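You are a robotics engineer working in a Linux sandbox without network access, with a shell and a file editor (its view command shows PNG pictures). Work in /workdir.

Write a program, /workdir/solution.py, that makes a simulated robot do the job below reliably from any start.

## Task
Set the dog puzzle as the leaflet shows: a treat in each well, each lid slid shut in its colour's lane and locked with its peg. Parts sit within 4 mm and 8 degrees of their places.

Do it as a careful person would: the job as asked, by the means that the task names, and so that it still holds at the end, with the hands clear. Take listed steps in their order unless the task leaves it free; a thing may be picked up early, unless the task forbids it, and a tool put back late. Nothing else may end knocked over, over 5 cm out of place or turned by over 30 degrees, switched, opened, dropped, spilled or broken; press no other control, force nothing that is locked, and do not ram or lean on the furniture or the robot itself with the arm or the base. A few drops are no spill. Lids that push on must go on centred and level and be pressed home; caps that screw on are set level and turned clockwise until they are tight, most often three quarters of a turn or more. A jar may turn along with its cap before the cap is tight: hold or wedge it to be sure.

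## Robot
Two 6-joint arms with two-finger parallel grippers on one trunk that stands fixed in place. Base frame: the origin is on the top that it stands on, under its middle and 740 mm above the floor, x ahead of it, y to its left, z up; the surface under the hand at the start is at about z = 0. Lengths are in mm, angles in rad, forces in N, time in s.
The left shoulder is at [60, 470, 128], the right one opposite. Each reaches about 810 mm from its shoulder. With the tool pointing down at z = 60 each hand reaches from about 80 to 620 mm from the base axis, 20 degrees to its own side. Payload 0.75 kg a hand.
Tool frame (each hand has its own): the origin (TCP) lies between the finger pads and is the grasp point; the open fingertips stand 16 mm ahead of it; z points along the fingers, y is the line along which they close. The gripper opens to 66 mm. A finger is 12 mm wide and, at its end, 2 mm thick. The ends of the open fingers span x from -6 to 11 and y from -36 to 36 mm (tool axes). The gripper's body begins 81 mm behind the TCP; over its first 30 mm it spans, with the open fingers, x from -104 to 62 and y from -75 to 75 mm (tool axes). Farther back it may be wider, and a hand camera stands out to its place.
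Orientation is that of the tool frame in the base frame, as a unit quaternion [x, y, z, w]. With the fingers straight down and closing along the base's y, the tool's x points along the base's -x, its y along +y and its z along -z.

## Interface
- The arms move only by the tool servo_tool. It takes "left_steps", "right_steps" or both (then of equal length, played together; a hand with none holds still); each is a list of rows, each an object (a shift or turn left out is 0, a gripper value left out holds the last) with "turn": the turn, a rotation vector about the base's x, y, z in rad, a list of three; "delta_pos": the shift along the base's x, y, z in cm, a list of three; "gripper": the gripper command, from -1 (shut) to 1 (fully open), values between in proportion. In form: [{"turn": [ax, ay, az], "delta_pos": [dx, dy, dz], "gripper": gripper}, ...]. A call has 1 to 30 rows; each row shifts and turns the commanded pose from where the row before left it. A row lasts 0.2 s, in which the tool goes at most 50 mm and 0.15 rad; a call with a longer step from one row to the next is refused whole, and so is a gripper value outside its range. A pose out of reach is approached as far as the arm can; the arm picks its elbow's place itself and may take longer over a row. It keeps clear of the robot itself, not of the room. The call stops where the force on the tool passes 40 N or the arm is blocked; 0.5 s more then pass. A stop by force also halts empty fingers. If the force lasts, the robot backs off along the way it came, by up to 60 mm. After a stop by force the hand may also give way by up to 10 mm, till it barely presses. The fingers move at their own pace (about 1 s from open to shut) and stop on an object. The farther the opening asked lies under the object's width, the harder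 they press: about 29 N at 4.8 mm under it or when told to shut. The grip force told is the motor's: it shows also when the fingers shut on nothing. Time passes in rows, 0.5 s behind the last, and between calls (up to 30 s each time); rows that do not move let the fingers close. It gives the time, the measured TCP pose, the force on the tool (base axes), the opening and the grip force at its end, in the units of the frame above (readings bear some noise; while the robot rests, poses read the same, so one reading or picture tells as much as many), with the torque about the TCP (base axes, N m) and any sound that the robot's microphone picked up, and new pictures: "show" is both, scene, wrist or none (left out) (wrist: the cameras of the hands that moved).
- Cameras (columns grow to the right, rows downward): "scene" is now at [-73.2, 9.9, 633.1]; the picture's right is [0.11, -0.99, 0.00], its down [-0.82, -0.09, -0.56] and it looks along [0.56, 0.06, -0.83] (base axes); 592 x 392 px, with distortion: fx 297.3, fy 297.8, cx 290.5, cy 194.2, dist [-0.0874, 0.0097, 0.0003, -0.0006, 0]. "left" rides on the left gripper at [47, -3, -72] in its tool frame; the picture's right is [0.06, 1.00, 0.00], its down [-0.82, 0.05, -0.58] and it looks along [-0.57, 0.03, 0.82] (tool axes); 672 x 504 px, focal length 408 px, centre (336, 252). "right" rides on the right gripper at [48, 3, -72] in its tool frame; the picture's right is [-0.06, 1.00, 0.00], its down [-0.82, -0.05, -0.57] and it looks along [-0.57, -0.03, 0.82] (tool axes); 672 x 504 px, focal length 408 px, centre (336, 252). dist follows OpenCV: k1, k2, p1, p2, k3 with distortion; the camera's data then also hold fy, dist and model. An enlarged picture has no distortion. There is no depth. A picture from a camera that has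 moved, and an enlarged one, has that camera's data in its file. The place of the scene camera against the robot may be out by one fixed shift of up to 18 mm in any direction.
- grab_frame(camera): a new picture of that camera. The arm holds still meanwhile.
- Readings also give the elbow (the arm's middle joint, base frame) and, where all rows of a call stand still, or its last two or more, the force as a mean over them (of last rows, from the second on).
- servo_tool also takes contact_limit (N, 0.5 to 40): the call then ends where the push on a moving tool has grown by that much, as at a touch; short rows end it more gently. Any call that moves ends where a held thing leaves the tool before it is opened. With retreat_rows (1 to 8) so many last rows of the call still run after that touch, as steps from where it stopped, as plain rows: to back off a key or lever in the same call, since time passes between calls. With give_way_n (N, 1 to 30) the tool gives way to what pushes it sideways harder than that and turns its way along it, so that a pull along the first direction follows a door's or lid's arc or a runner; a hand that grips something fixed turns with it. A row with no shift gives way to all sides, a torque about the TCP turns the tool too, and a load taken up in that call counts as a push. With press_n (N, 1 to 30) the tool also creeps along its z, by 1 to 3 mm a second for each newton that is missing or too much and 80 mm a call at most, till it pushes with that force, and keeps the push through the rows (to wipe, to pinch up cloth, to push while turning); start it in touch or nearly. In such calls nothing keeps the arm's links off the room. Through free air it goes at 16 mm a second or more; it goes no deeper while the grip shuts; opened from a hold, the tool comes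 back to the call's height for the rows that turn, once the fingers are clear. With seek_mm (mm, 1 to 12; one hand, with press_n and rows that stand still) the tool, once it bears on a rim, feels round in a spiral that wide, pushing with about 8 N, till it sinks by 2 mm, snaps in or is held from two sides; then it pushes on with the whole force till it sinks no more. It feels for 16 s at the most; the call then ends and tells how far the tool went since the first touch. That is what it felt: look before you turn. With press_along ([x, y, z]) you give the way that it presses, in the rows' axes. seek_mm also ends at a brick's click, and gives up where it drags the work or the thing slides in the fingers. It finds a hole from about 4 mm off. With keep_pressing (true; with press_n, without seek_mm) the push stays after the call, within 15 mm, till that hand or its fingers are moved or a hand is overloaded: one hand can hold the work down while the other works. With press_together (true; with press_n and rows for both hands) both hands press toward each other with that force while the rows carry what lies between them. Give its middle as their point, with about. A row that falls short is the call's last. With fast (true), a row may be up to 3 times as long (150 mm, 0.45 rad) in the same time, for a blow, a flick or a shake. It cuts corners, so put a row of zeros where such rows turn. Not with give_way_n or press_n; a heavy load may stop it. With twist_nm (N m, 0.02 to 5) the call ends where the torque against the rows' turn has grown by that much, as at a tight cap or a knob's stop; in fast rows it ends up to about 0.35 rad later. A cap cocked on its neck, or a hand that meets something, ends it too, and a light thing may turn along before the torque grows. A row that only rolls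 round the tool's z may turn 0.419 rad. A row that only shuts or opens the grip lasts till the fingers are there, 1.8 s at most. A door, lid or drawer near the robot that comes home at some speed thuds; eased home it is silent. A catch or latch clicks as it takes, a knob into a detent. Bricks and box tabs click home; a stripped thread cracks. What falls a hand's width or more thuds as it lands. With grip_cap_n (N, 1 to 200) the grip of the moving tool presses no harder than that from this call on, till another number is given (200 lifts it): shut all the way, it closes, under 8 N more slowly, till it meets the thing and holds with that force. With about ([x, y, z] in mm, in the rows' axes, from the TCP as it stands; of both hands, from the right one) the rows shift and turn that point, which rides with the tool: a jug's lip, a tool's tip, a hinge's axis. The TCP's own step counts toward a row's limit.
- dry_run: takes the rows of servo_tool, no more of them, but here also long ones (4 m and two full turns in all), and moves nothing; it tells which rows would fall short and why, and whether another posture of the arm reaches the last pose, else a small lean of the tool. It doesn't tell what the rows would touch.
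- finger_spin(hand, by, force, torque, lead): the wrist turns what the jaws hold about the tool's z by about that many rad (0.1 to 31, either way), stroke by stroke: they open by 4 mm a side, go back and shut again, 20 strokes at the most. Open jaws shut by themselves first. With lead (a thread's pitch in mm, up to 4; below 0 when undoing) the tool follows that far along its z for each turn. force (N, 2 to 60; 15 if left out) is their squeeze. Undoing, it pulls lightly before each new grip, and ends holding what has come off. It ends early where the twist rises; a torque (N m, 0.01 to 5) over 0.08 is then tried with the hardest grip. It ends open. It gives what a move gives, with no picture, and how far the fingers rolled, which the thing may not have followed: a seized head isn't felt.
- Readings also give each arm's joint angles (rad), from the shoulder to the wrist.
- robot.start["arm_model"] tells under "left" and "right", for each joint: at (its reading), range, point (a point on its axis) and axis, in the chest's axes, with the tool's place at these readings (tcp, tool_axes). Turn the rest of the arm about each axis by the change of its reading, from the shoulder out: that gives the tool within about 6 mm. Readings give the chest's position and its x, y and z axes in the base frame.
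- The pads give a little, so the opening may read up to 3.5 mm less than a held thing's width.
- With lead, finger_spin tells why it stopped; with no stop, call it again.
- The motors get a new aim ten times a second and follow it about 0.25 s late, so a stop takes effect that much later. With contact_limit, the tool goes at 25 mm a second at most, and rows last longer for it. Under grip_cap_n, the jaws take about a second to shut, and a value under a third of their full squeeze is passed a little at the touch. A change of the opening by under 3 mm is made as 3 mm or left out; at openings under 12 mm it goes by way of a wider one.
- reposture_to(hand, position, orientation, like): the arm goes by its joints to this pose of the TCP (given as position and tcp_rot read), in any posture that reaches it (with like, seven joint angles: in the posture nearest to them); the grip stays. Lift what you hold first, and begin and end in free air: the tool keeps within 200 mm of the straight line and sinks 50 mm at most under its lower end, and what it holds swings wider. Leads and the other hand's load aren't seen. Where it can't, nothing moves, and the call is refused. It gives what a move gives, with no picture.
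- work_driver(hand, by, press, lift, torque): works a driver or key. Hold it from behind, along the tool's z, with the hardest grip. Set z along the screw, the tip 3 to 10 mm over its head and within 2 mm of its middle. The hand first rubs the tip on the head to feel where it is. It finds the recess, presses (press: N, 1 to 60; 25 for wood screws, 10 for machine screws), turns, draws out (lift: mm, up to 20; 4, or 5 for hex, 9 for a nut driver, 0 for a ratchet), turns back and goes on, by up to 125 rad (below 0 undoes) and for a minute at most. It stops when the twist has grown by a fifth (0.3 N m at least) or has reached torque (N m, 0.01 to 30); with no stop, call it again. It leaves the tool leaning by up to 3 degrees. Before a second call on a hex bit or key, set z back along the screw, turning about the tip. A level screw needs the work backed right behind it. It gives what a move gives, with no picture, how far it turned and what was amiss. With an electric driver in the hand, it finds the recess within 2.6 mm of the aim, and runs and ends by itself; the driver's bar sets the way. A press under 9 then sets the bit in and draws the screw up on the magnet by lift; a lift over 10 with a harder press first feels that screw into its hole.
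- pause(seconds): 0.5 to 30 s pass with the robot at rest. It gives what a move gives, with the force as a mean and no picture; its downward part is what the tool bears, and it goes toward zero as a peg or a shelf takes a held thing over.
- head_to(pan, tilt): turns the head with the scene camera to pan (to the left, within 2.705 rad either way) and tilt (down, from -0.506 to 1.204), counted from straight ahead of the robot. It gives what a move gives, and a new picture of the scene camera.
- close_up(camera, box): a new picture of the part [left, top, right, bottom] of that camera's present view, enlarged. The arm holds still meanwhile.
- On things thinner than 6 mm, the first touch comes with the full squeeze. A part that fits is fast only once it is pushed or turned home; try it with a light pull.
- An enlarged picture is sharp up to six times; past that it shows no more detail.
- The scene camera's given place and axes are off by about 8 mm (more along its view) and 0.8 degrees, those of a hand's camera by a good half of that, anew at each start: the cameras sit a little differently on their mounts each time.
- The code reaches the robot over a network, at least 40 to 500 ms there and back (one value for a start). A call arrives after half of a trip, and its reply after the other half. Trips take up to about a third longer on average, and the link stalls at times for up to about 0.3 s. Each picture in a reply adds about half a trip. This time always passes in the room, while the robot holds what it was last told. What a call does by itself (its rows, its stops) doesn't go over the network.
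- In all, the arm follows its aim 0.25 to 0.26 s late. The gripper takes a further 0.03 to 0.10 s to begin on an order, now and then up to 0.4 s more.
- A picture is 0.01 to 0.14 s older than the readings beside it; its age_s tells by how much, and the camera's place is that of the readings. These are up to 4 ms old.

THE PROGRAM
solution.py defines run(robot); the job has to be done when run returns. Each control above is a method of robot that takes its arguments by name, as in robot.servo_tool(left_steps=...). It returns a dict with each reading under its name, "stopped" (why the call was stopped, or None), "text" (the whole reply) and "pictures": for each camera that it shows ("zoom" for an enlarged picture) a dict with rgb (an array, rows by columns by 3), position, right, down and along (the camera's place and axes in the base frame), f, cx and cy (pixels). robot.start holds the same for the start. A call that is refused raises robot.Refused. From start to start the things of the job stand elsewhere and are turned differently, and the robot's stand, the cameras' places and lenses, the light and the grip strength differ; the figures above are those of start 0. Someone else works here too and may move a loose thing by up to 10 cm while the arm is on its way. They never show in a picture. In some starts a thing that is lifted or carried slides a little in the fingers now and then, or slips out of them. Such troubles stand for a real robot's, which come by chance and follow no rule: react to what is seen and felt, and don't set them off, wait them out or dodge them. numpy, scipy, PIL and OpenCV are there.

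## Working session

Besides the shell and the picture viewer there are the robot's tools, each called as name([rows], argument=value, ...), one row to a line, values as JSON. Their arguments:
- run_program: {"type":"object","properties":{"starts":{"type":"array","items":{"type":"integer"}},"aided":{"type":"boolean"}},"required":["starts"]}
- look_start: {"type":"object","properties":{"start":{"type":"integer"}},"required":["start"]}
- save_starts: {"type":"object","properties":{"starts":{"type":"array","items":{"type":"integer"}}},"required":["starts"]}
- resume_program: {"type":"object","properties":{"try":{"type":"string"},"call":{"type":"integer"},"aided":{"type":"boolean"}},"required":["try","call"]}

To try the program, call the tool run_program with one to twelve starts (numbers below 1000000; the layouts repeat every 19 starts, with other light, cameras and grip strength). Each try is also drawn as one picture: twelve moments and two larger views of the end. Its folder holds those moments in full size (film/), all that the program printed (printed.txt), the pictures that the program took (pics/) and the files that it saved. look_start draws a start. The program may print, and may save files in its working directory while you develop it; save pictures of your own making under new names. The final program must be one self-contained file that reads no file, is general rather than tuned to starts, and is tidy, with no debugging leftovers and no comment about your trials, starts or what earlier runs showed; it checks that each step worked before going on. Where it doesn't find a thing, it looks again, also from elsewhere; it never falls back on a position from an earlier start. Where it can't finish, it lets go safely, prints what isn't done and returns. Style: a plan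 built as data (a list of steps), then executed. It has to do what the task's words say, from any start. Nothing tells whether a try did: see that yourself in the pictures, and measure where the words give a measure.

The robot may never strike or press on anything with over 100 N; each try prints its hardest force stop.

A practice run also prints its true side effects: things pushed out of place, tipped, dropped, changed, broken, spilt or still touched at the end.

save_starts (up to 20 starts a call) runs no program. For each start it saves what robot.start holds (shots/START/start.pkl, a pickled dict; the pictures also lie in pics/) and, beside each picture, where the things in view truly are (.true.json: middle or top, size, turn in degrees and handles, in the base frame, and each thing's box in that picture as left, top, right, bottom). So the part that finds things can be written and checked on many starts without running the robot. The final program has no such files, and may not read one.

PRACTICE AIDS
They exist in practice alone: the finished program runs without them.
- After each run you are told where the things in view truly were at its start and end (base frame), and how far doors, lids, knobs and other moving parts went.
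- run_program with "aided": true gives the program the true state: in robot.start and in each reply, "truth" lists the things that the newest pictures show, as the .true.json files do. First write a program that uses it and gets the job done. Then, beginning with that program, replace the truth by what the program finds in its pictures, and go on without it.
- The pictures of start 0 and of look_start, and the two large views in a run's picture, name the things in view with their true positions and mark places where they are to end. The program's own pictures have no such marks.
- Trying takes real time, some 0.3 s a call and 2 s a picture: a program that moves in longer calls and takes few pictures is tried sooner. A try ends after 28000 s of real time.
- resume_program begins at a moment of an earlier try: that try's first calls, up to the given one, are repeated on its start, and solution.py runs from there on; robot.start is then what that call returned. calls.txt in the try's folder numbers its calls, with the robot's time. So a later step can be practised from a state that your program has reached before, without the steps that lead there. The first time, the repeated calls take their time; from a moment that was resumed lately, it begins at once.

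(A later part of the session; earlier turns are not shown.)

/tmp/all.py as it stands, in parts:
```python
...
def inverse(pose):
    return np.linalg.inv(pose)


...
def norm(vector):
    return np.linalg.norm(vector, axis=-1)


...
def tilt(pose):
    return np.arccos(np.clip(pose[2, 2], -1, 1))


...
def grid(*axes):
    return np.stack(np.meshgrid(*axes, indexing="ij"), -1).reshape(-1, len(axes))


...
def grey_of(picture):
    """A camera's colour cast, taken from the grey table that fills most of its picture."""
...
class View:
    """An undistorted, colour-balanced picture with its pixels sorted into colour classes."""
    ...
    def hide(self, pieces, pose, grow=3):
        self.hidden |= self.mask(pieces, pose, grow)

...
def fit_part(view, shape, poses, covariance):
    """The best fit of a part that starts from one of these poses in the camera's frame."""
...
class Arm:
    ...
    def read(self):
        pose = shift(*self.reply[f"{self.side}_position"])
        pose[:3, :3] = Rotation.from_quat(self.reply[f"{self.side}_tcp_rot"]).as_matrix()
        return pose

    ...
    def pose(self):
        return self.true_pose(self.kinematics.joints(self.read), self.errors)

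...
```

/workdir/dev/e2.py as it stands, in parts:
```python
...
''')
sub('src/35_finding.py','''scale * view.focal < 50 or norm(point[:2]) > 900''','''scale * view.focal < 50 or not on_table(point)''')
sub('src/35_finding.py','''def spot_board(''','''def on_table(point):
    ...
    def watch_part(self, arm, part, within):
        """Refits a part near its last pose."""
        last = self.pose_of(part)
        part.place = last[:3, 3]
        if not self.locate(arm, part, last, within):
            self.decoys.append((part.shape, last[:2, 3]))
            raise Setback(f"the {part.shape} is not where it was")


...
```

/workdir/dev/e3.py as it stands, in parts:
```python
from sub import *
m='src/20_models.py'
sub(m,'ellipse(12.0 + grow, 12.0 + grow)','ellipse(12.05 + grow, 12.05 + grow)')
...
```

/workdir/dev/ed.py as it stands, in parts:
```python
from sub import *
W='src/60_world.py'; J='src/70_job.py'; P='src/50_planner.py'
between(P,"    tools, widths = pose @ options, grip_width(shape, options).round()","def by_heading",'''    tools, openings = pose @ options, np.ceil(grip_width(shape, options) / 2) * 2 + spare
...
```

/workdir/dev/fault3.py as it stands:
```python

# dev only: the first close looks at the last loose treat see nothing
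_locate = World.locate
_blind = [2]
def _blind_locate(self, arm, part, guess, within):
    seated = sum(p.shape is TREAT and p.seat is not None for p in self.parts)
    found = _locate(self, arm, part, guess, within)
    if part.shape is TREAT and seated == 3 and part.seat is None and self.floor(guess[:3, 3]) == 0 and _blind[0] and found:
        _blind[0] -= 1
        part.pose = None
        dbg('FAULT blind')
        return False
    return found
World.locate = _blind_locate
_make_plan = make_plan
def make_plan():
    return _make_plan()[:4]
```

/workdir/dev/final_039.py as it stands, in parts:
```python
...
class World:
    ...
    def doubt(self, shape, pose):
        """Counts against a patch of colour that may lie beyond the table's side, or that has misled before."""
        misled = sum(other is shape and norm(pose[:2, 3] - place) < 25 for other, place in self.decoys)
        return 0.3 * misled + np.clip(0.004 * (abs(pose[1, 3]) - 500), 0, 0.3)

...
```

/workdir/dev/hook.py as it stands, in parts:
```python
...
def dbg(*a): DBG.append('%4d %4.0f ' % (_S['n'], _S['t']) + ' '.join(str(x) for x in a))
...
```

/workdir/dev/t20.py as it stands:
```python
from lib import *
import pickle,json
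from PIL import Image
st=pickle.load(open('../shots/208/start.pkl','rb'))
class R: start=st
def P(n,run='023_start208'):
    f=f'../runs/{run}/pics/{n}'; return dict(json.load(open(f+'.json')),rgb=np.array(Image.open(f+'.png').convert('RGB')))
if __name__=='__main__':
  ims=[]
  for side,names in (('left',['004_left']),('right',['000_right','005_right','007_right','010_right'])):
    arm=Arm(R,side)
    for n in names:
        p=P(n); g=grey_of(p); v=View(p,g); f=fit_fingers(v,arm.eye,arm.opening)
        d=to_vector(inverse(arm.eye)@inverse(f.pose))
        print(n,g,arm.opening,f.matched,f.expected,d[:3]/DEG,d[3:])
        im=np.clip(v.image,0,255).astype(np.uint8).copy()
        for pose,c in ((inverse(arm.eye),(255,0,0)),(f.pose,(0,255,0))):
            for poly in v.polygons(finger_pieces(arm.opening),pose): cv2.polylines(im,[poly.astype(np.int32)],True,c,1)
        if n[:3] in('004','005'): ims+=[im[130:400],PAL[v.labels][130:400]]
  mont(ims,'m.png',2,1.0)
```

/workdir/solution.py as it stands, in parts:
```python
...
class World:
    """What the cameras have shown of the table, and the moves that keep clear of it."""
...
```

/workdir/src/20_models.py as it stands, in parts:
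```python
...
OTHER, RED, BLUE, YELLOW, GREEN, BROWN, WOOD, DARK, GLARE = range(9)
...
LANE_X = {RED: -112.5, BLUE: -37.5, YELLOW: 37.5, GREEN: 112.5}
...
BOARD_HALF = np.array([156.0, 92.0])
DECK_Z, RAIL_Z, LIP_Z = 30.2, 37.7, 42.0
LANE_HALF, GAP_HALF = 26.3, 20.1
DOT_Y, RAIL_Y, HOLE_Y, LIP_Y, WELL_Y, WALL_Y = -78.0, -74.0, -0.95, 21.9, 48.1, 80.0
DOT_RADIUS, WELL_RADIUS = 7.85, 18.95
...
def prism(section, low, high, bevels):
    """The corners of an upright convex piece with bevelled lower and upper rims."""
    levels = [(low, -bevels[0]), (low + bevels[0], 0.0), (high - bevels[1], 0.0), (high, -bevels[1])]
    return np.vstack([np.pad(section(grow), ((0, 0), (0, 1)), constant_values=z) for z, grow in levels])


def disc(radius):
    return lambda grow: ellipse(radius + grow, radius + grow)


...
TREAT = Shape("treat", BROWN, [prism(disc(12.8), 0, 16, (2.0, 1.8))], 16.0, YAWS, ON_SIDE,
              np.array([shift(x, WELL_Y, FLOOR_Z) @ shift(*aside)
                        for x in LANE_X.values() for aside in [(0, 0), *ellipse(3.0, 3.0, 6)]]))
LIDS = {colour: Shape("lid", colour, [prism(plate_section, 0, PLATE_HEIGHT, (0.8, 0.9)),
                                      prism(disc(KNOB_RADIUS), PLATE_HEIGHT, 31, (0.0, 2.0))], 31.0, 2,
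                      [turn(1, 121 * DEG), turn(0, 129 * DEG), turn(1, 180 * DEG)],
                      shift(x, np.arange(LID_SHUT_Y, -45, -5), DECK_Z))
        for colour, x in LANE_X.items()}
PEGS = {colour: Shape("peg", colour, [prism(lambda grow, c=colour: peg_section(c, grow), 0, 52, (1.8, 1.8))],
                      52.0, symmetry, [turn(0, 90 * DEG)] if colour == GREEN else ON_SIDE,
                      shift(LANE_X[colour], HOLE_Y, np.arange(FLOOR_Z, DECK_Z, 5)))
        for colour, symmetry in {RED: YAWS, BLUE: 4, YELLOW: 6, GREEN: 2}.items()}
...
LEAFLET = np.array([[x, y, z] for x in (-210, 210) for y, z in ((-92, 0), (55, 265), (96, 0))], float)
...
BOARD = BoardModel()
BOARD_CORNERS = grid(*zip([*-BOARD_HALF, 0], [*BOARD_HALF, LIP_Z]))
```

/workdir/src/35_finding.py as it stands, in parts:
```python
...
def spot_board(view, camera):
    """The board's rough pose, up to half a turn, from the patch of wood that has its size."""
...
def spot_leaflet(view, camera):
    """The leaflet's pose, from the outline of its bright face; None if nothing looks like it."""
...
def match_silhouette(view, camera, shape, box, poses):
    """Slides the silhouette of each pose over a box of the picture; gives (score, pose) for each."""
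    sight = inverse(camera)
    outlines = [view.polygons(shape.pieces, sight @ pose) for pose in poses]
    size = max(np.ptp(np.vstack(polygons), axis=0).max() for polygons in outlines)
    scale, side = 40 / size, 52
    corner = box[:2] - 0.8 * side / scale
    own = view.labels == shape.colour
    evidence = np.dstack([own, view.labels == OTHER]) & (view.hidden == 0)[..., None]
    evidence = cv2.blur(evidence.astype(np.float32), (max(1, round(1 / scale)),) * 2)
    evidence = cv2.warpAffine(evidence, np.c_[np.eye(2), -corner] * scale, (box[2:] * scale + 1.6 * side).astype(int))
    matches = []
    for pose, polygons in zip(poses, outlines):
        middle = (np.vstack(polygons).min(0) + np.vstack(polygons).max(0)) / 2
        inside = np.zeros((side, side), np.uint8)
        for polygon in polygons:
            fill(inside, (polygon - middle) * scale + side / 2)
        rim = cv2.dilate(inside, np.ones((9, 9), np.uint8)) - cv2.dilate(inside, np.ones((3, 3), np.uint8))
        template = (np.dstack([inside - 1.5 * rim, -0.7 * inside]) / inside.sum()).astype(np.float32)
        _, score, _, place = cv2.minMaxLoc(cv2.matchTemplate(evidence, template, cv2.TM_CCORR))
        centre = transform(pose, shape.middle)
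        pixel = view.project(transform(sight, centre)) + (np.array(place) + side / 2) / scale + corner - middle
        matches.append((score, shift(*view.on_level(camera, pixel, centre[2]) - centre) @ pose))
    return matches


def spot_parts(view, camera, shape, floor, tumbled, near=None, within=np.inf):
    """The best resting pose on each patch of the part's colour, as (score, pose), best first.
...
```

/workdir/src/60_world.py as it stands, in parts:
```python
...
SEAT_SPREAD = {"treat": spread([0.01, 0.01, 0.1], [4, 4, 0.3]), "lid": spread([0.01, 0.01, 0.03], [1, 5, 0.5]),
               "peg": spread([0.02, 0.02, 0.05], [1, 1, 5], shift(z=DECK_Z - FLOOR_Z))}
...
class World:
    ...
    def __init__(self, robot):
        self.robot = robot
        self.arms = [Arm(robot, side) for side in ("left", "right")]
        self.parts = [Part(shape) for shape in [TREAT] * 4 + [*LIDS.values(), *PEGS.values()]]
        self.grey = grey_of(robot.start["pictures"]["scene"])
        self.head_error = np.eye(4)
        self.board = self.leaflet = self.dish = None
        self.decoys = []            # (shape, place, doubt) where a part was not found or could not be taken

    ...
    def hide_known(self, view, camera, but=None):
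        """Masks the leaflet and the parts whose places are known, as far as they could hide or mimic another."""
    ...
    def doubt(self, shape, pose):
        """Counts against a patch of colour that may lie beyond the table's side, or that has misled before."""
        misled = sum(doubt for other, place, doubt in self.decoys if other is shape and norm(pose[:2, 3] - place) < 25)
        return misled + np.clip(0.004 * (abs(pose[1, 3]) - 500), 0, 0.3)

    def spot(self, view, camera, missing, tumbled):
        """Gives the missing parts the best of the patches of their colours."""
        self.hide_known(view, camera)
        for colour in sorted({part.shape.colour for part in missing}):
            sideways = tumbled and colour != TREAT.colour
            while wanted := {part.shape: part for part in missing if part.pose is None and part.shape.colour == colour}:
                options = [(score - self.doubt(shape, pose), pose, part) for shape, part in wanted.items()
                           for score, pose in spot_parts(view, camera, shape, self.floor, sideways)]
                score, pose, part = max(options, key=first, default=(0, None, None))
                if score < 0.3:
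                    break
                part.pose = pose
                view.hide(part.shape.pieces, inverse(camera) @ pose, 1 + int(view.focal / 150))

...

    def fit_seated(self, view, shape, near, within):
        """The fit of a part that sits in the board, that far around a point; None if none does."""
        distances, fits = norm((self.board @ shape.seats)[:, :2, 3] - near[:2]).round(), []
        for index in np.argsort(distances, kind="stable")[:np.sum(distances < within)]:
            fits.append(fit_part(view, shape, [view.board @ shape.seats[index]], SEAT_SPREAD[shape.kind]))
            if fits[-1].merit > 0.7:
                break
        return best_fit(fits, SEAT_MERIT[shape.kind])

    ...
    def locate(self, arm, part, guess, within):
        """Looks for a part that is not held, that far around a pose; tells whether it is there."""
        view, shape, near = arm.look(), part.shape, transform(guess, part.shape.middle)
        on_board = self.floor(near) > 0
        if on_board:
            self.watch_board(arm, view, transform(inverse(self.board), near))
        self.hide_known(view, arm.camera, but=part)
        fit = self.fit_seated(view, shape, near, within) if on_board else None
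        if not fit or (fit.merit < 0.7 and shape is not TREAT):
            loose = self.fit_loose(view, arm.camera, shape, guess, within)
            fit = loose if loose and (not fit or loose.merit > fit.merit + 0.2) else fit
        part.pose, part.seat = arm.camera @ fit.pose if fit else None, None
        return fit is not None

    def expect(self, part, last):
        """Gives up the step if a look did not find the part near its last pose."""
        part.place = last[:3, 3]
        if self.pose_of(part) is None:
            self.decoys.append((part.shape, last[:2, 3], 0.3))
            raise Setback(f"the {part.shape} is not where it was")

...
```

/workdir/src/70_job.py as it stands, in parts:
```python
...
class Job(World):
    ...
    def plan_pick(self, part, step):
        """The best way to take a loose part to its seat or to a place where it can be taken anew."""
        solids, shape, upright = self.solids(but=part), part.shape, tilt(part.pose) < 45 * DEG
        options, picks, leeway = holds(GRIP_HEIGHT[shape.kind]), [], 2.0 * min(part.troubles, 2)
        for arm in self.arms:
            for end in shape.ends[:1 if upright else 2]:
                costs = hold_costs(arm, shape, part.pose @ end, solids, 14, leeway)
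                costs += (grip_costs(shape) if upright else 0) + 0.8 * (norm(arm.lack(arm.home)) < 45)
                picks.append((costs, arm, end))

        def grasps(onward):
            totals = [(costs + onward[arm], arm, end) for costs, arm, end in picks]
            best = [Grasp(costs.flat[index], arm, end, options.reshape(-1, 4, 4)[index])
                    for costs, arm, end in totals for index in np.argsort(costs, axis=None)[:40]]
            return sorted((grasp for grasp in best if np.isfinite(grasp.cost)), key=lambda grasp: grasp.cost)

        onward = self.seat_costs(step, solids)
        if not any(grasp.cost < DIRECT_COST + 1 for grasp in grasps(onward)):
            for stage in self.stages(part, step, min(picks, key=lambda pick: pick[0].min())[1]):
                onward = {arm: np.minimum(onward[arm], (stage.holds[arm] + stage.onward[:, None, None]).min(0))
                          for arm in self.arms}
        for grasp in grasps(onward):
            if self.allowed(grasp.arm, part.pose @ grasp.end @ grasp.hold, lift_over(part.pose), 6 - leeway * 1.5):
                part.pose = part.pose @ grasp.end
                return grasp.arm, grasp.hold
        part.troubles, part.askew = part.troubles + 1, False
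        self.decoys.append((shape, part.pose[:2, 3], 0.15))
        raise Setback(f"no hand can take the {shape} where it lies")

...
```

View /workdir/dev/m.png

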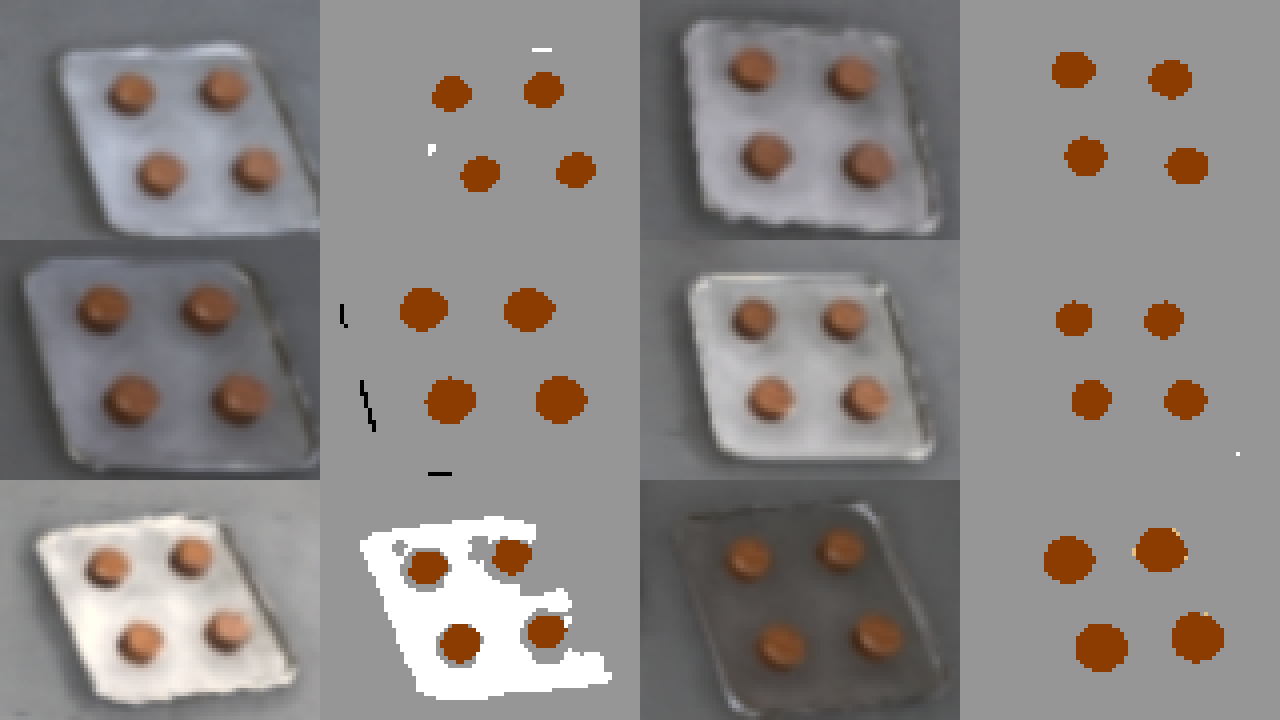

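```bash
cd /workdir && cp -r src /tmp/src_040 && python - <<'EOF'
import re
def sub(f,a,b):
    s=open(f).read(); assert s.count(a)==1,(f,a,s.count(a)); open(f,'w').write(s.replace(a,b))
sub('src/35_finding.py','''    evidence = np.dstack([own, view.labels == OTHER]) & (view.hidden == 0)[..., None]
''','''    fringe = cv2.dilate(own.astype(np.uint8), np.ones((3, 3))) > 0      # a bright ground eats into a patch
    evidence = np.dstack([own, (view.labels == OTHER) & ~fringe]) & (view.hidden == 0)[..., None]
''')
sub('src/20_models.py','''BOARD_CORNERS = grid(*zip([*-BOARD_HALF, 0], [*BOARD_HALF, LIP_Z]))
''','''BOARD_CORNERS = grid(*zip([*-BOARD_HALF, 0], [*BOARD_HALF, LIP_Z]))
BOARD_DOTS = [prism(disc(DOT_RADIUS), 0, 0, (0, 0)) + [x, DOT_Y, DECK_Z] for x in LANE_X.values()]
''')
sub('src/60_world.py','''        self.decoys = []            # (shape, place, doubt) where''','''        self.decoys = []            # (shape, place) where''')
sub('src/60_world.py','''        misled = sum(doubt for other, place, doubt in self.decoys if other is shape and norm(pose[:2, 3] - place) < 25)
        return misled + np.clip''','''        misled = sum(other is shape and norm(pose[:2, 3] - place) < 25 for other, place in self.decoys)
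        return 0.2 * misled + np.clip''')
sub('src/60_world.py','''        self.hide_known(view, camera)
        for colour in''','''        self.hide_known(view, camera)
        view.hide(BOARD_DOTS, inverse(camera) @ self.board, 1)
        for colour in''')
sub('src/60_world.py','last[:2, 3], 0.3))','last[:2, 3]))')
sub('src/70_job.py','part.pose[:2, 3], 0.15))','part.pose[:2, 3]))')
sub('src/60_world.py','''    def fit_seated(self, view, shape, near, within):
        """The fit of a part that sits in the board, that far around a point; None if none does."""
        distances, fits = norm((self.board @ shape.seats)[:, :2, 3] - near[:2]).round(), []
        for index in np.argsort(distances, kind="stable")[:np.sum(distances < within)]:
            fits.append(fit_part(view, shape, [view.board @ shape.seats[index]], SEAT_SPREAD[shape.kind]))
''','''    def fit_seated(self, view, part, near, within):
        """The fit of a part in a seat that no other has taken, that far around a point; None if it sits in none."""
        shape, seats = part.shape, part.shape.seats
        for other in self.parts:
            if other is not part and other.shape is shape and other.seat is not None:
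                seats = seats[np.abs(seats[:, 0, 3] - other.seat[0, 3]) > LANE_HALF]
        distances, fits = norm((self.board @ seats)[:, :2, 3] - near[:2]).round(), []
        for index in np.argsort(distances, kind="stable")[:np.sum(distances < within)]:
            fits.append(fit_part(view, shape, [view.board @ seats[index]], SEAT_SPREAD[shape.kind]))
''')
sub('src/60_world.py','self.fit_seated(view, shape, near, within)','self.fit_seated(view, part, near, within)')
EOF
grep -n "fit_seated\|decoys" dev/hook.py dev/fault*.py src/*.py | cut -c1-140
cd dev && cat > t31.py <<'EOF'
# old vs new silhouette scores over the first part-finding picture of many runs
from t20 import *
import os
old={}
exec(compile(''.join(open(f).read() for f in sorted(glob.glob('/tmp/src_040/*.py'))),'old','exec'),old)
S={k:[] for k in ('treat','lid','peg')}; PH={k:[] for k in S}; odd=[]
for d in sorted(glob.glob('../runs/035_*')+glob.glob('../runs/039_*')+glob.glob('../runs/031_*')+glob.glob('../runs/029_*')):
    run=os.path.basename(d)
    sc=sorted(f[:-4] for f in os.listdir(d+'/pics') if f.endswith('scene.png'))
    g=grey_of(P('000_scene',run)); v=View(P(sc[min(4,len(sc)-1)],run),g); cam=v.read
    lf=spot_leaflet(v,cam)
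    if lf is not None: v.hide([LEAFLET],inverse(cam)@lf,0)
    b=spot_board(v,cam)
    if b is None: continue
    v.hide([BOARD_CORNERS],inverse(cam)@b,2); base=v.hidden.copy()
    for sh in [TREAT,*LIDS.values(),*PEGS.values()]:
        v.hidden=base.copy()
        if sh.kind=='peg':
            L=spot_parts(v,cam,LIDS[sh.colour],lambda p:0.0,False)
            if L: v.hide(LIDS[sh.colour].pieces,inverse(cam)@L[0][1],2)
        n=4 if sh is TREAT else 1
        N=spot_parts(v,cam,sh,lambda p:0.0,sh is not TREAT); O=old['spot_parts'](v,cam,sh,lambda p:0.0,sh is not TREAT)
        for s,p in O[:n]:
            s2,p2=min(N,key=lambda o:norm(o[1][:2,3]-p[:2,3]))
            S[sh.kind].append((s,s2,norm(p2[:2,3]-p[:2,3]),tilt(p)>.1,tilt(p2)>.1))
            if (tilt(p)>.1)!=(tilt(p2)>.1) or s2<0.4: odd.append((run,str(sh),round(s,2),round(s2,2),tilt(p)>.1,tilt(p2)>.1,p[:2,3].round()))
        if len(N)>n: PH[sh.kind].append((O[n][0],N[n][0]))
for k,a in S.items():
    a=np.array(a,float); print(k,len(a),'old',np.percentile(a[:,0],[0,5,50]),'new',np.percentile(a[:,1],[0,5,50]),'shift',np.percentile(a[:,2],[50,95,100]),'tumbled',a[:,3].sum(),a[:,4].sum())
    a=np.array(PH[k]); print('  next-best',len(a),np.percentile(a,[50,90,100],axis=0).T if len(a) else '')
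for o in odd[:25]: print(o)
EOF
timeout 560 python t31.py
```

```text
src/60_world.py:37:        self.decoys = []            # (shape, place) where a part was not found or could not be taken
src/60_world.py:137:        misled = sum(other is shape and norm(pose[:2, 3] - place) < 25 for other, place in self.decoys)
src/60_world.py:306:    def fit_seated(self, view, part, near, within):
src/60_world.py:337:        fit = self.fit_seated(view, part, near, within) if on_board else None
src/60_world.py:348:            self.decoys.append((part.shape, last[:2, 3]))
src/70_job.py:235:        self.decoys.append((shape, part.pose[:2, 3]))
treat 192 old [0.22 0.45 0.74] new [0.43 0.64 0.82] shift [0.   1.18 2.  ] tumbled 0.0 0.0
  next-best 0 
lid 192 old [0.48 0.75 0.86] new [0.52 0.83 0.89] shift [0.   2.42 8.48] tumbled 2.0 2.0
  next-best 192 [[0.32 0.44 0.87]
 [0.37 0.47 0.91]]
peg 192 old [0.56 0.66 0.82] new [0.59 0.73 0.87] shift [ 0.    2.52 71.01] tumbled 0.0 0.0
  next-best 8 [[0.71 0.76 0.76]
 [0.78 0.79 0.79]]
```

```bash
cd /workdir/dev && sed -i 's/if (tilt(p)>.1)!=(tilt(p2)>.1) or s2<0.4:/if (tilt(p)>.1)!=(tilt(p2)>.1) or s2<0.6 or norm(p2[:2,3]-p[:2,3])>6:/; s/p\[:2,3\].round()))/p[:2,3].round(),p2[:2,3].round()))/' t31.py && timeout 560 python t31.py | tail -n +7 | cut -c1-170
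```

```text
  next-best 8 [[0.71 0.76 0.76]
 [0.78 0.79 0.79]]
('029_start412', 'yellow peg', np.float64(0.59), np.float64(0.59), np.False_, np.False_, array([ 487., -275.]), array([ 487., -275.]))
('029_start465', 'dog treat', np.float64(0.41), np.float64(0.6), np.False_, np.False_, array([ 339., -320.]), array([ 339., -320.]))
('031_start505', 'green lid', np.float64(0.53), np.float64(0.57), np.False_, np.False_, array([481., -17.]), array([484., -17.]))
('035_start518', 'blue lid', np.float64(0.82), np.float64(0.83), np.True_, np.True_, array([-64., 151.]), array([-72., 149.]))
('035_start521', 'dog treat', np.float64(0.34), np.float64(0.56), np.False_, np.False_, array([ 403., -391.]), array([ 403., -391.]))
('035_start521', 'dog treat', np.float64(0.3), np.float64(0.54), np.False_, np.False_, array([ 395., -334.]), array([ 395., -334.]))
('035_start521', 'dog treat', np.float64(0.26), np.float64(0.48), np.False_, np.False_, array([ 337., -340.]), array([ 336., -342.]))
('035_start521', 'dog treat', np.float64(0.22), np.float64(0.43), np.False_, np.False_, array([ 345., -399.]), array([ 343., -399.]))
('039_start524', 'green lid', np.float64(0.48), np.float64(0.52), np.False_, np.False_, array([460., -36.]), array([460., -36.]))
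('039_start526', 'yellow peg', np.float64(0.59), np.float64(0.6), np.False_, np.False_, array([ 501., -266.]), array([ 501., -266.]))
('039_start527', 'dog treat', np.float64(0.35), np.float64(0.57), np.False_, np.False_, array([ 236., -296.]), array([ 236., -296.]))
('039_start527', 'dog treat', np.float64(0.3), np.float64(0.51), np.False_, np.False_, array([ 234., -354.]), array([ 234., -354.]))
('039_start533', 'green peg', np.float64(0.74), np.float64(0.77), np.False_, np.False_, array([ 474., -546.]), array([ 403., -549.]))
```

```bash
cd /workdir && cat src/*.py dev/hook.py dev/fault3.py > solution.py; python -c "import ast;ast.parse(open('solution.py').read())"
```

```text
(no output)
```

run_program(starts=[528,521])

```text
start 528: the program ran to its end; ended at 483 s after 235 calls; force stops 0; side effects: none; picture: runs/042_start528/film.png
truly, at the start (base frame, mm): dog puzzle board middle [409.0, 5.0, 21.0], turned 84.0 degrees; dog treat middle [315.0, -298.0, 12.0], turned -77.0 degrees; red sliding lid middle [242.0, 203.0, 16.0], turned -69.0 degrees; round peg middle [204.0, -359.0, 26.0], turned 97.0 degrees; dog treat middle [328.0, -356.0, 12.0], turned -77.0 degrees; blue sliding lid middle [164.0, 110.0, 16.0], turned -106.0 degrees; square peg middle [195.0, -21.0, 26.0], turned -103.0 degrees; dog treat middle [373.0, -284.0, 12.0], turned -77.0 degrees; yellow sliding lid middle [351.0, 294.0, 16.0], turned 95.0 degrees; six-sided peg middle [514.0, -296.0, 26.0], turned 160.0 degrees; dog treat middle [387.0, -342.0, 12.0], turned -77.0 degrees; green sliding lid middle [140.0, 263.0, 16.0], turned -32.0 degrees; oval peg middle [502.0, 357.0, 26.0], turned -64.0 degrees; leaflet middle [645.0, 27.0, 133.0],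 turned -93.0 degrees; treat dish middle [351.0, -320.0, 4.0], turned -77.0 degrees
truly, at the end (base frame, mm): dog puzzle board middle [409.0, 5.0, 21.0], turned 84.0 degrees; dog treat middle [357.0, -26.0, 18.0], turned -124.0 degrees; red sliding lid middle [242.0, 203.0, 16.0], turned -69.0 degrees; round peg middle [204.0, -359.0, 26.0], turned 97.0 degrees; dog treat middle [372.0, 122.0, 18.0], turned 60.0 degrees; blue sliding lid middle [164.0, 110.0, 16.0], turned -106.0 degrees; square peg middle [195.0, -21.0, 26.0], turned -103.0 degrees; dog treat middle [351.0, -102.0, 18.0], turned -8.0 degrees; yellow sliding lid middle [351.0, 294.0, 16.0], turned 95.0 degrees; six-sided peg middle [514.0, -296.0, 26.0], turned 160.0 degrees; dog treat middle [366.0, 48.0, 18.0], turned 93.0 degrees; green sliding lid middle [140.0, 263.0, 16.0], turned -32.0 degrees; oval peg middle [502.0, 357.0, 26.0], turned -64.0 degrees; treat dish middle [351.0, -320.0, 4.0], turned -77.0 degrees
While trying to put a treat into the green lane's well: the dog treat is not where it was.
While trying to put a treat into the green lane's well: the dog treat is not where it was.
The puzzle is set.

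start 521: the program ran to its end; ended at 304 s after 164 calls; force stops 0; side effects: none; picture: runs/042_start521/film.png
truly, at the start (base frame, mm): dog puzzle board middle [347.0, -80.0, 21.0], turned 15.0 degrees; dog treat middle [344.0, -338.0, 12.0], turned -81.0 degrees; red sliding lid middle [374.0, 366.0, 16.0], turned -41.0 degrees; round peg middle [119.0, -220.0, 26.0], turned 95.0 degrees; dog treat middle [354.0, -397.0, 12.0], turned -81.0 degrees; blue sliding lid middle [435.0, 178.0, 16.0], turned -69.0 degrees; square peg middle [85.0, 164.0, 26.0], turned -120.0 degrees; dog treat middle [404.0, -329.0, 12.0], turned -81.0 degrees; yellow sliding lid middle [190.0, 148.0, 16.0], turned -158.0 degrees; six-sided peg middle [123.0, -44.0, 26.0], turned -174.0 degrees; dog treat middle [413.0, -388.0, 12.0], turned -81.0 degrees; green sliding lid middle [313.0, 123.0, 16.0], turned 7.0 degrees; oval peg middle [392.0, 250.0, 26.0], turned 61.0 degrees; treat dish middle [379.0, -363.0, 4.0], turned -81.0 degrees; leaflet middle [667.0, -62.0, 133.0], turned -88.0 degrees
truly, at the end (base frame, mm): dog puzzle board middle [347.0, -80.0, 21.0], turned 15.0 degrees; dog treat middle [299.0, -44.0, 18.0], turned -28.0 degrees; red sliding lid middle [374.0, 366.0, 16.0], turned -41.0 degrees; round peg middle [119.0, -220.0, 26.0], turned 95.0 degrees; dog treat middle [443.0, -7.0, 18.0], turned -84.0 degrees; blue sliding lid middle [435.0, 178.0, 16.0], turned -69.0 degrees; square peg middle [85.0, 164.0, 26.0], turned -120.0 degrees; dog treat middle [228.0, -63.0, 18.0], turned -34.0 degrees; yellow sliding lid middle [190.0, 148.0, 16.0], turned -158.0 degrees; six-sided peg middle [123.0, -44.0, 26.0], turned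 -174.0 degrees; dog treat middle [370.0, -25.0, 18.0], turned -84.0 degrees; green sliding lid middle [313.0, 123.0, 16.0], turned 7.0 degrees; oval peg middle [392.0, 250.0, 26.0], turned 61.0 degrees; treat dish middle [379.0, -363.0, 4.0], turned -81.0 degrees
While trying to put a treat into the green lane's well: the dog treat is not where it was.
While trying to put a treat into the green lane's well: the dog treat is not where it was.
The puzzle is set.
```

```bash
cd /workdir && cat > dev/fault4.py <<'EOF'

# dev only: close looks see nothing at random, sometimes twice in a row
_locate = World.locate
_B = {'rng': None, 'again': 0}
def _blind_locate(self, arm, part, guess, within):
    if _B['rng'] is None: _B['rng'] = np.random.default_rng(int(abs(self.robot.start['left_position'][0]) * 10))
    found = _locate(self, arm, part, guess, within)
    if found and _B['rng'].random() < (0.5 if _B['again'] else 0.12):
        _B['again'] = 1
        part.pose = part.seat = None
        dbg('FAULT blind', part.shape)
        return False
    _B['again'] = 0
    return found
World.locate = _blind_locate
EOF
cat src/*.py dev/hook.py dev/fault4.py > solution.py; python -c "import ast;ast.parse(open('solution.py').read())"; cat dev/meas.py
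```

```text
"""line: start | board x y yaw | lids r b y g (x y yaw) | pegs (x y yaw) | treats (x y)..."""
import sys,numpy as np
L=[-112.5,-37.5,37.5,112.5]
for line in sys.stdin:
    if not line.strip(): continue
    s,b,l,p,t=[np.array(f.split(),float) for f in line.split('|')]
    a=np.radians(b[2]); R=np.array([[np.cos(a),np.sin(a)],[-np.sin(a),np.cos(a)]]); loc=lambda v:R@(v[:2]-b[:2])
    ang=lambda y,n:abs((y-b[2]+180/n)%(360/n)-180/n)
    l,p,t=l.reshape(4,3),p.reshape(4,3),t.reshape(-1,2)
    dl=[np.linalg.norm(loc(v)-[x,50]) for v,x in zip(l,L)]; dp=[np.linalg.norm(loc(v)-[x,-1]) for v,x in zip(p,L)]
    dt=[min((np.linalg.norm(loc(v)-[x,48.1]),x) for x in L) for v in t]
    da=[ang(v[2],2) for v in l]+[ang(v[2],n) for v,n in zip(p[1:],(4,6,2))]
    print('%d lid %.1f peg %.1f turn %.0f treats seen %d (wells %d) worst %.1f'%(s[0],max(dl),max(dp),max(da),len(t),len({x for _,x in dt}),max([d for d,_ in dt],default=0)))
```

run_program(starts=[536,537,538,539,540,541])

```text
start 536: the program ran to its end; ended at 1504 s after 781 calls; force stops 0; side effects: none; picture: runs/043_start536/film.png
truly, at the start (base frame, mm): dog puzzle board middle [354.0, 22.0, 21.0], turned -15.0 degrees; dog treat middle [285.0, -238.0, 12.0], turned -86.0 degrees; red sliding lid middle [412.0, 428.0, 16.0], turned -179.0 degrees; round peg middle [439.0, -208.0, 26.0], turned -114.0 degrees; dog treat middle [290.0, -298.0, 12.0], turned -86.0 degrees; blue sliding lid middle [322.0, 263.0, 16.0], turned -164.0 degrees; square peg middle [242.0, 414.0, 26.0], turned 80.0 degrees; dog treat middle [345.0, -233.0, 12.0], turned -86.0 degrees; yellow sliding lid middle [302.0, 397.0, 16.0], turned -5.0 degrees; six-sided peg middle [47.0, -108.0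, 26.0], turned -42.0 degrees; dog treat middle [349.0, -293.0, 12.0], turned -86.0 degrees; green sliding lid middle [487.0, 266.0, 16.0], turned 137.0 degrees; oval peg middle [258.0, 242.0, 26.0], turned -169.0 degrees; treat dish middle [317.0, -266.0, 4.0], turned -86.0 degrees; leaflet middle [660.0, 152.0, 133.0], turned -91.0 degrees
truly, at the end (base frame, mm): dog puzzle board middle [354.0, 22.0, 21.0], turned -15.0 degrees; dog treat middle [329.0, 77.0, 18.0], turned -173.0 degrees; red sliding lid middle [259.0, 100.0, 46.0], turned 165.0 degrees; round peg middle [245.0, 51.0, 36.0], turned -56.0 degrees; blue sliding lid middle [331.0, 81.0, 46.0], turned 165.0 degrees; square peg middle [317.0, 31.0, 36.0], turned 165.0 degrees; dog treat middle [257.0, 98.0, 18.0], turned 49.0 degrees; yellow sliding lid middle [404.0, 60.0, 46.0], turned -15.0 degrees; six-sided peg middle [390.0, 11.0, 36.0], turned -15.0 degrees; dog treat middle [403.0, 58.0, 18.0], turned 48.0 degrees; green sliding lid middle [477.0, 40.0, 46.0], turned 165.0 degrees; oval peg middle [462.0, -8.0, 36.0], turned -16.0 degrees; treat dish middle [317.0, -266.0, 4.0], turned -86.0 degrees
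While trying to put a treat into the red lane's well: the dog treat is not where it was.
While trying to put a treat into the red lane's well: the dog treat is not where it was.
While trying to put a treat into the red lane's well: the dog treat is not where it was.
While trying to put a treat into the red lane's well: the dog treat is not where it was.
While trying to put a treat into the red lane's well: the dog treat is not where it was.
While trying to put a treat into the blue lane's well: the dog treat is not where it was.
While trying to put a treat into the blue lane's well: the dog treat is not where it was.
While trying to put a treat into the blue lane's well: the dog treat is not where it was.
While trying to put a treat into the yellow lane's well: the dog treat is not where it was.
While trying to put a treat into the yellow lane's well: the dog treat is not where it was.
While trying to put a treat into the green lane's well: the dog treat is not where it was.
While trying to put a treat into the green lane's well: the dog treat is not where it was.
The puzzle is set.

start 537: the program ran to its end; ended at 1238 s after 641 calls; force stops 0; side effects: none; picture: runs/043_start537/film.png
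truly, at the start (base frame, mm): dog puzzle board middle [244.0, -10.0, 21.0], turned -90.0 degrees; dog treat middle [329.0, -245.0, 12.0], turned -116.0 degrees; red sliding lid middle [152.0, 361.0, 16.0], turned -171.0 degrees; round peg middle [383.0, -108.0, 26.0], turned 158.0 degrees; dog treat middle [303.0, -299.0, 12.0], turned -116.0 degrees; blue sliding lid middle [-65.0, 173.0, 16.0], turned 6.0 degrees; square peg middle [157.0, 191.0, 26.0], turned -110.0 degrees; dog treat middle [383.0, -272.0, 12.0], turned -116.0 degrees; yellow sliding lid middle [262.0, 261.0, 16.0], turned -33.0 degrees; six-sided peg middle [97.0, -43.0, 26.0], turned -79.0 degrees; dog treat middle [357.0, -326.0, 12.0], turned -116.0 degrees; green sliding lid middle [55.0, 94.0, 16.0], turned 66.0 degrees; oval peg middle [414.0, 149.0, 26.0], turned 157.0 degrees; leaflet middle [554.0, -101.0, 133.0], turned -91.0 degrees; treat dish middle [343.0, -285.0, 4.0], turned -116.0 degrees
truly, at the end (base frame, mm): dog puzzle board middle [244.0, -10.0, 21.0], turned -90.0 degrees; red sliding lid middle [294.0, 102.0, 46.0], turned 90.0 degrees; round peg middle [243.0, 102.0, 36.0], turned 174.0 degrees; blue sliding lid middle [293.0, 26.0, 46.0], turned -90.0 degrees; square peg middle [243.0, 28.0, 36.0], turned 90.0 degrees; yellow sliding lid middle [294.0, -48.0, 46.0], turned -90.0 degrees; six-sided peg middle [243.0, -47.0, 36.0], turned -90.0 degrees; green sliding lid middle [294.0, -122.0, 46.0], turned 90.0 degrees; oval peg middle [243.0, -122.0, 36.0], turned 90.0 degrees; treat dish middle [343.0, -286.0, 4.0], turned -116.0 degrees; leaflet middle [554.0, -101.0, 133.0], turned -91.0 degrees
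While trying to put a treat into the red lane's well: the dog treat is not where it was.
While trying to put a treat into the red lane's well: the dog treat is not where it was.
While trying to put a treat into the red lane's well: the dog treat is not where it was.
While trying to put a treat into the red lane's well: the dog treat is not where it was.
While trying to lay the red lid into its lane: the red lid is not where it was.
While trying to lock the blue lid with its peg: the blue peg is not where it was.
While trying to lock the blue lid with its peg: the blue peg is not where it was.
While trying to lock the blue lid with its peg: the blue peg is not where it was.
While trying to lock the blue lid with its peg: the blue peg is not where it was.
The puzzle is set.

start 538: the program ran to its end; ended at 1297 s after 737 calls; force stops 0; side effects: none; picture: runs/043_start538/film.png
truly, at the start (base frame, mm): dog puzzle board middle [294.0, -10.0, 21.0], turned -90.0 degrees; dog treat middle [201.0, -269.0, 12.0], turned -80.0 degrees; red sliding lid middle [364.0, 205.0, 16.0], turned -47.0 degrees; round peg middle [433.0, 47.0, 26.0], turned -77.0 degrees; dog treat middle [212.0, -328.0, 12.0], turned -80.0 degrees; blue sliding lid middle [337.0, 303.0, 16.0], turned -162.0 degrees; square peg middle [152.0, 28.0, 26.0], turned -94.0 degrees; dog treat middle [260.0, -259.0, 12.0], turned -80.0 degrees; yellow sliding lid middle [213.0, 244.0, 16.0], turned -45.0 degrees; six-sided peg middle [119.0, -294.0, 26.0], turned -102.0 degrees; dog treat middle [271.0, -318.0, 12.0], turned -80.0 degrees; green sliding lid middle [233.0, 374.0, 16.0], turned -65.0 degrees; oval peg middle [139.0, 174.0, 26.0], turned 15.0 degrees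; treat dish middle [236.0, -294.0, 4.0], turned -80.0 degrees; leaflet middle [594.0, -30.0, 133.0], turned -90.0 degrees
truly, at the end (base frame, mm): dog puzzle board middle [294.0, -10.0, 21.0], turned -90.0 degrees; red sliding lid middle [344.0, 102.0, 46.0], turned -90.0 degrees; round peg middle [293.0, 102.0, 36.0], turned -31.0 degrees; blue sliding lid middle [344.0, 26.0, 46.0], turned -90.0 degrees; square peg middle [293.0, 28.0, 36.0], turned -91.0 degrees; yellow sliding lid middle [344.0, -48.0, 46.0], turned -90.0 degrees; six-sided peg middle [293.0, -48.0, 36.0], turned 30.0 degrees; green sliding lid middle [344.0, -122.0, 46.0], turned 90.0 degrees; oval peg middle [293.0, -122.0, 36.0], turned -90.0 degrees; treat dish middle [236.0, -294.0, 4.0], turned -80.0 degrees
While trying to lay the blue lid into its lane: the blue lid is not where it was.
While trying to lay the blue lid into its lane: the blue lid is not where it was.
While trying to lay the blue lid into its lane: the blue lid is not where it was.
While trying to lay the blue lid into its lane: the blue lid is not where it was.
While trying to check the red lid: the red lid is not where it was.
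The puzzle is set.

start 539: the program ran to its end; ended at 1142 s after 695 calls; force stops 0; side effects: none; picture: runs/043_start539/film.png
truly, at the start (base frame, mm): dog puzzle board middle [358.0, 104.0, 21.0], turned 176.0 degrees; dog treat middle [265.0, -191.0, 12.0], turned -87.0 degrees; red sliding lid middle [396.0, 451.0, 16.0], turned 11.0 degrees; round peg middle [517.0, -146.0, 26.0], turned 109.0 degrees; dog treat middle [269.0, -251.0, 12.0], turned -87.0 degrees; blue sliding lid middle [173.0, 313.0, 16.0], turned -21.0 degrees; square peg middle [124.0, 223.0, 26.0], turned 174.0 degrees; dog treat middle [325.0, -188.0, 12.0], turned -87.0 degrees; yellow sliding lid middle [220.0, 445.0, 16.0], turned 75.0 degrees; six-sided peg middle [430.0, -57.0, 26.0], turned 84.0 degrees; dog treat middle [328.0, -248.0, 12.0], turned -87.0 degrees; green sliding lid middle [578.0, 324.0, 16.0], turned -27.0 degrees; oval peg middle [320.0, -58.0, 26.0], turned 147.0 degrees; treat dish middle [297.0, -220.0, 4.0], turned -87.0 degrees; leaflet middle [653.0, 39.0, 133.0], turned -91.0 degrees
truly, at the end (base frame, mm): dog puzzle board middle [358.0, 104.0, 21.0], turned 176.0 degrees; red sliding lid middle [466.0, 46.0, 46.0], turned -4.0 degrees; round peg middle [471.0, 97.0, 36.0], turned -162.0 degrees; dog treat middle [243.0, 63.0, 18.0], turned 60.0 degrees; blue sliding lid middle [392.0, 51.0, 46.0], turned -4.0 degrees; square peg middle [395.0, 102.0, 36.0], turned 86.0 degrees; yellow sliding lid middle [317.0, 57.0, 46.0], turned 176.0 degrees; six-sided peg middle [321.0, 108.0, 36.0], turned 116.0 degrees; green sliding lid middle [241.0, 62.0, 46.0], turned 176.0 degrees; oval peg middle [246.0, 112.0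, 36.0], turned -4.0 degrees; treat dish middle [297.0, -220.0, 4.0], turned -87.0 degrees
While trying to lay the blue lid into its lane: the blue lid is not where it was.
While trying to lay the blue lid into its lane: the blue lid is not where it was.
While trying to slide the green lid shut: the green lid is not where it was.
While trying to slide the green lid shut: the green lid is not where it was.
The puzzle is set.

start 540: the program ran to its end; ended at 1327 s after 652 calls; force stops 0; side effects: none; picture: runs/043_start540/film.png
truly, at the start (base frame, mm): dog puzzle board middle [347.0, -80.0, 21.0], turned 15.0 degrees; dog treat middle [344.0, -338.0, 12.0], turned -81.0 degrees; red sliding lid middle [374.0, 366.0, 16.0], turned -41.0 degrees; round peg middle [119.0, -220.0, 26.0], turned 95.0 degrees; dog treat middle [354.0, -397.0, 12.0], turned -81.0 degrees; blue sliding lid middle [435.0, 178.0, 16.0], turned -69.0 degrees; square peg middle [85.0, 164.0, 26.0], turned -120.0 degrees; dog treat middle [404.0, -329.0, 12.0], turned -81.0 degrees; yellow sliding lid middle [190.0, 148.0, 16.0], turned -158.0 degrees; six-sided peg middle [123.0, -44.0, 26.0], turned -174.0 degrees; dog treat middle [413.0, -388.0, 12.0], turned -81.0 degrees; green sliding lid middle [313.0, 123.0, 16.0], turned 7.0 degrees; oval peg middle [392.0, 250.0, 26.0], turned 61.0 degrees; treat dish middle [379.0, -363.0, 4.0], turned -81.0 degrees; leaflet middle [667.0, -62.0, 133.0], turned -88.0 degrees
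truly, at the end (base frame, mm): dog puzzle board middle [347.0, -80.0, 21.0], turned 15.0 degrees; red sliding lid middle [226.0, -60.0, 46.0], turned -165.0 degrees; round peg middle [239.0, -110.0, 36.0], turned -176.0 degrees; blue sliding lid middle [299.0, -41.0, 46.0], turned 15.0 degrees; square peg middle [311.0, -90.0, 36.0], turned 15.0 degrees; yellow sliding lid middle [371.0, -23.0, 46.0], turned -165.0 degrees; six-sided peg middle [384.0, -73.0, 36.0], turned -106.0 degrees; green sliding lid middle [443.0, -4.0, 46.0], turned 15.0 degrees; oval peg middle [456.0, -53.0, 36.0], turned -165.0 degrees; treat dish middle [379.0, -363.0, 4.0], turned -81.0 degrees
While trying to lay the red lid into its lane: the red lid is not where it was.
While trying to slide the red lid shut: the red lid is not where it was.
While trying to lay the red lid into its lane: the red lid is not where it was.
While trying to lay the red lid into its lane: the red lid is not where it was.
While trying to slide the blue lid shut: the blue lid is not where it was.
While trying to lay the blue lid into its lane: the blue lid is not where it was.
While trying to lock the blue lid with its peg: the blue peg is not where it was.
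While trying to lock the yellow lid with its peg: the yellow peg is not where it was.
While trying to lock the yellow lid with its peg: the yellow peg is not where it was.
The puzzle is set.

start 541: the program ran to its end; ended at 1187 s after 700 calls; force stops 0; side effects: none; picture: runs/043_start541/film.png
truly, at the start (base frame, mm): dog puzzle board middle [361.0, -124.0, 21.0], turned -179.0 degrees; dog treat middle [363.0, -334.0, 12.0], turned -99.0 degrees; red sliding lid middle [359.0, 201.0, 16.0], turned 98.0 degrees; round peg middle [132.0, -110.0, 26.0], turned -86.0 degrees; dog treat middle [353.0, -393.0, 12.0], turned -99.0 degrees; blue sliding lid middle [579.0, 169.0, 16.0], turned -101.0 degrees; square peg middle [345.0, 97.0, 26.0], turned -111.0 degrees; dog treat middle [422.0, -344.0, 12.0], turned -99.0 degrees; yellow sliding lid middle [467.0, 46.0, 16.0], turned -72.0 degrees; six-sided peg middle [238.0, -332.0, 26.0], turned 112.0 degrees; dog treat middle [412.0, -403.0, 12.0], turned -99.0 degrees; green sliding lid middle [253.0, 82.0, 16.0], turned -126.0 degrees; oval peg middle [307.0, 291.0, 26.0], turned 6.0 degrees; treat dish middle [388.0, -368.0, 4.0], turned -99.0 degrees; leaflet middle [664.0, -125.0, 133.0], turned -88.0 degrees
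truly, at the end (base frame, mm): dog puzzle board middle [361.0, -124.0, 21.0], turned -179.0 degrees; red sliding lid middle [476.0, -172.0, 46.0], turned 1.0 degrees; round peg middle [473.0, -121.0, 36.0], turned -144.0 degrees; blue sliding lid middle [400.0, -174.0, 46.0], turned -179.0 degrees; square peg middle [398.0, -123.0, 36.0], turned -89.0 degrees; yellow sliding lid middle [324.0, -175.0, 46.0], turned -179.0 degrees; six-sided peg middle [323.0, -124.0, 36.0], turned 1.0 degrees; green sliding lid middle [249.0, -177.0, 46.0], turned -179.0 degrees; oval peg middle [248.0, -126.0, 36.0], turned 1.0 degrees; treat dish middle [388.0, -368.0, 4.0], turned -99.0 degrees
While trying to put a treat into the red lane's well: the dog treat is not where it was.
While trying to put a treat into the red lane's well: the dog treat is not where it was.
While trying to put a treat into the red lane's well: the dog treat is not where it was.
While trying to lay the red lid into its lane: the red lid is not where it was.
While trying to check the red peg: the red peg is not where it was.
The puzzle is set.
```

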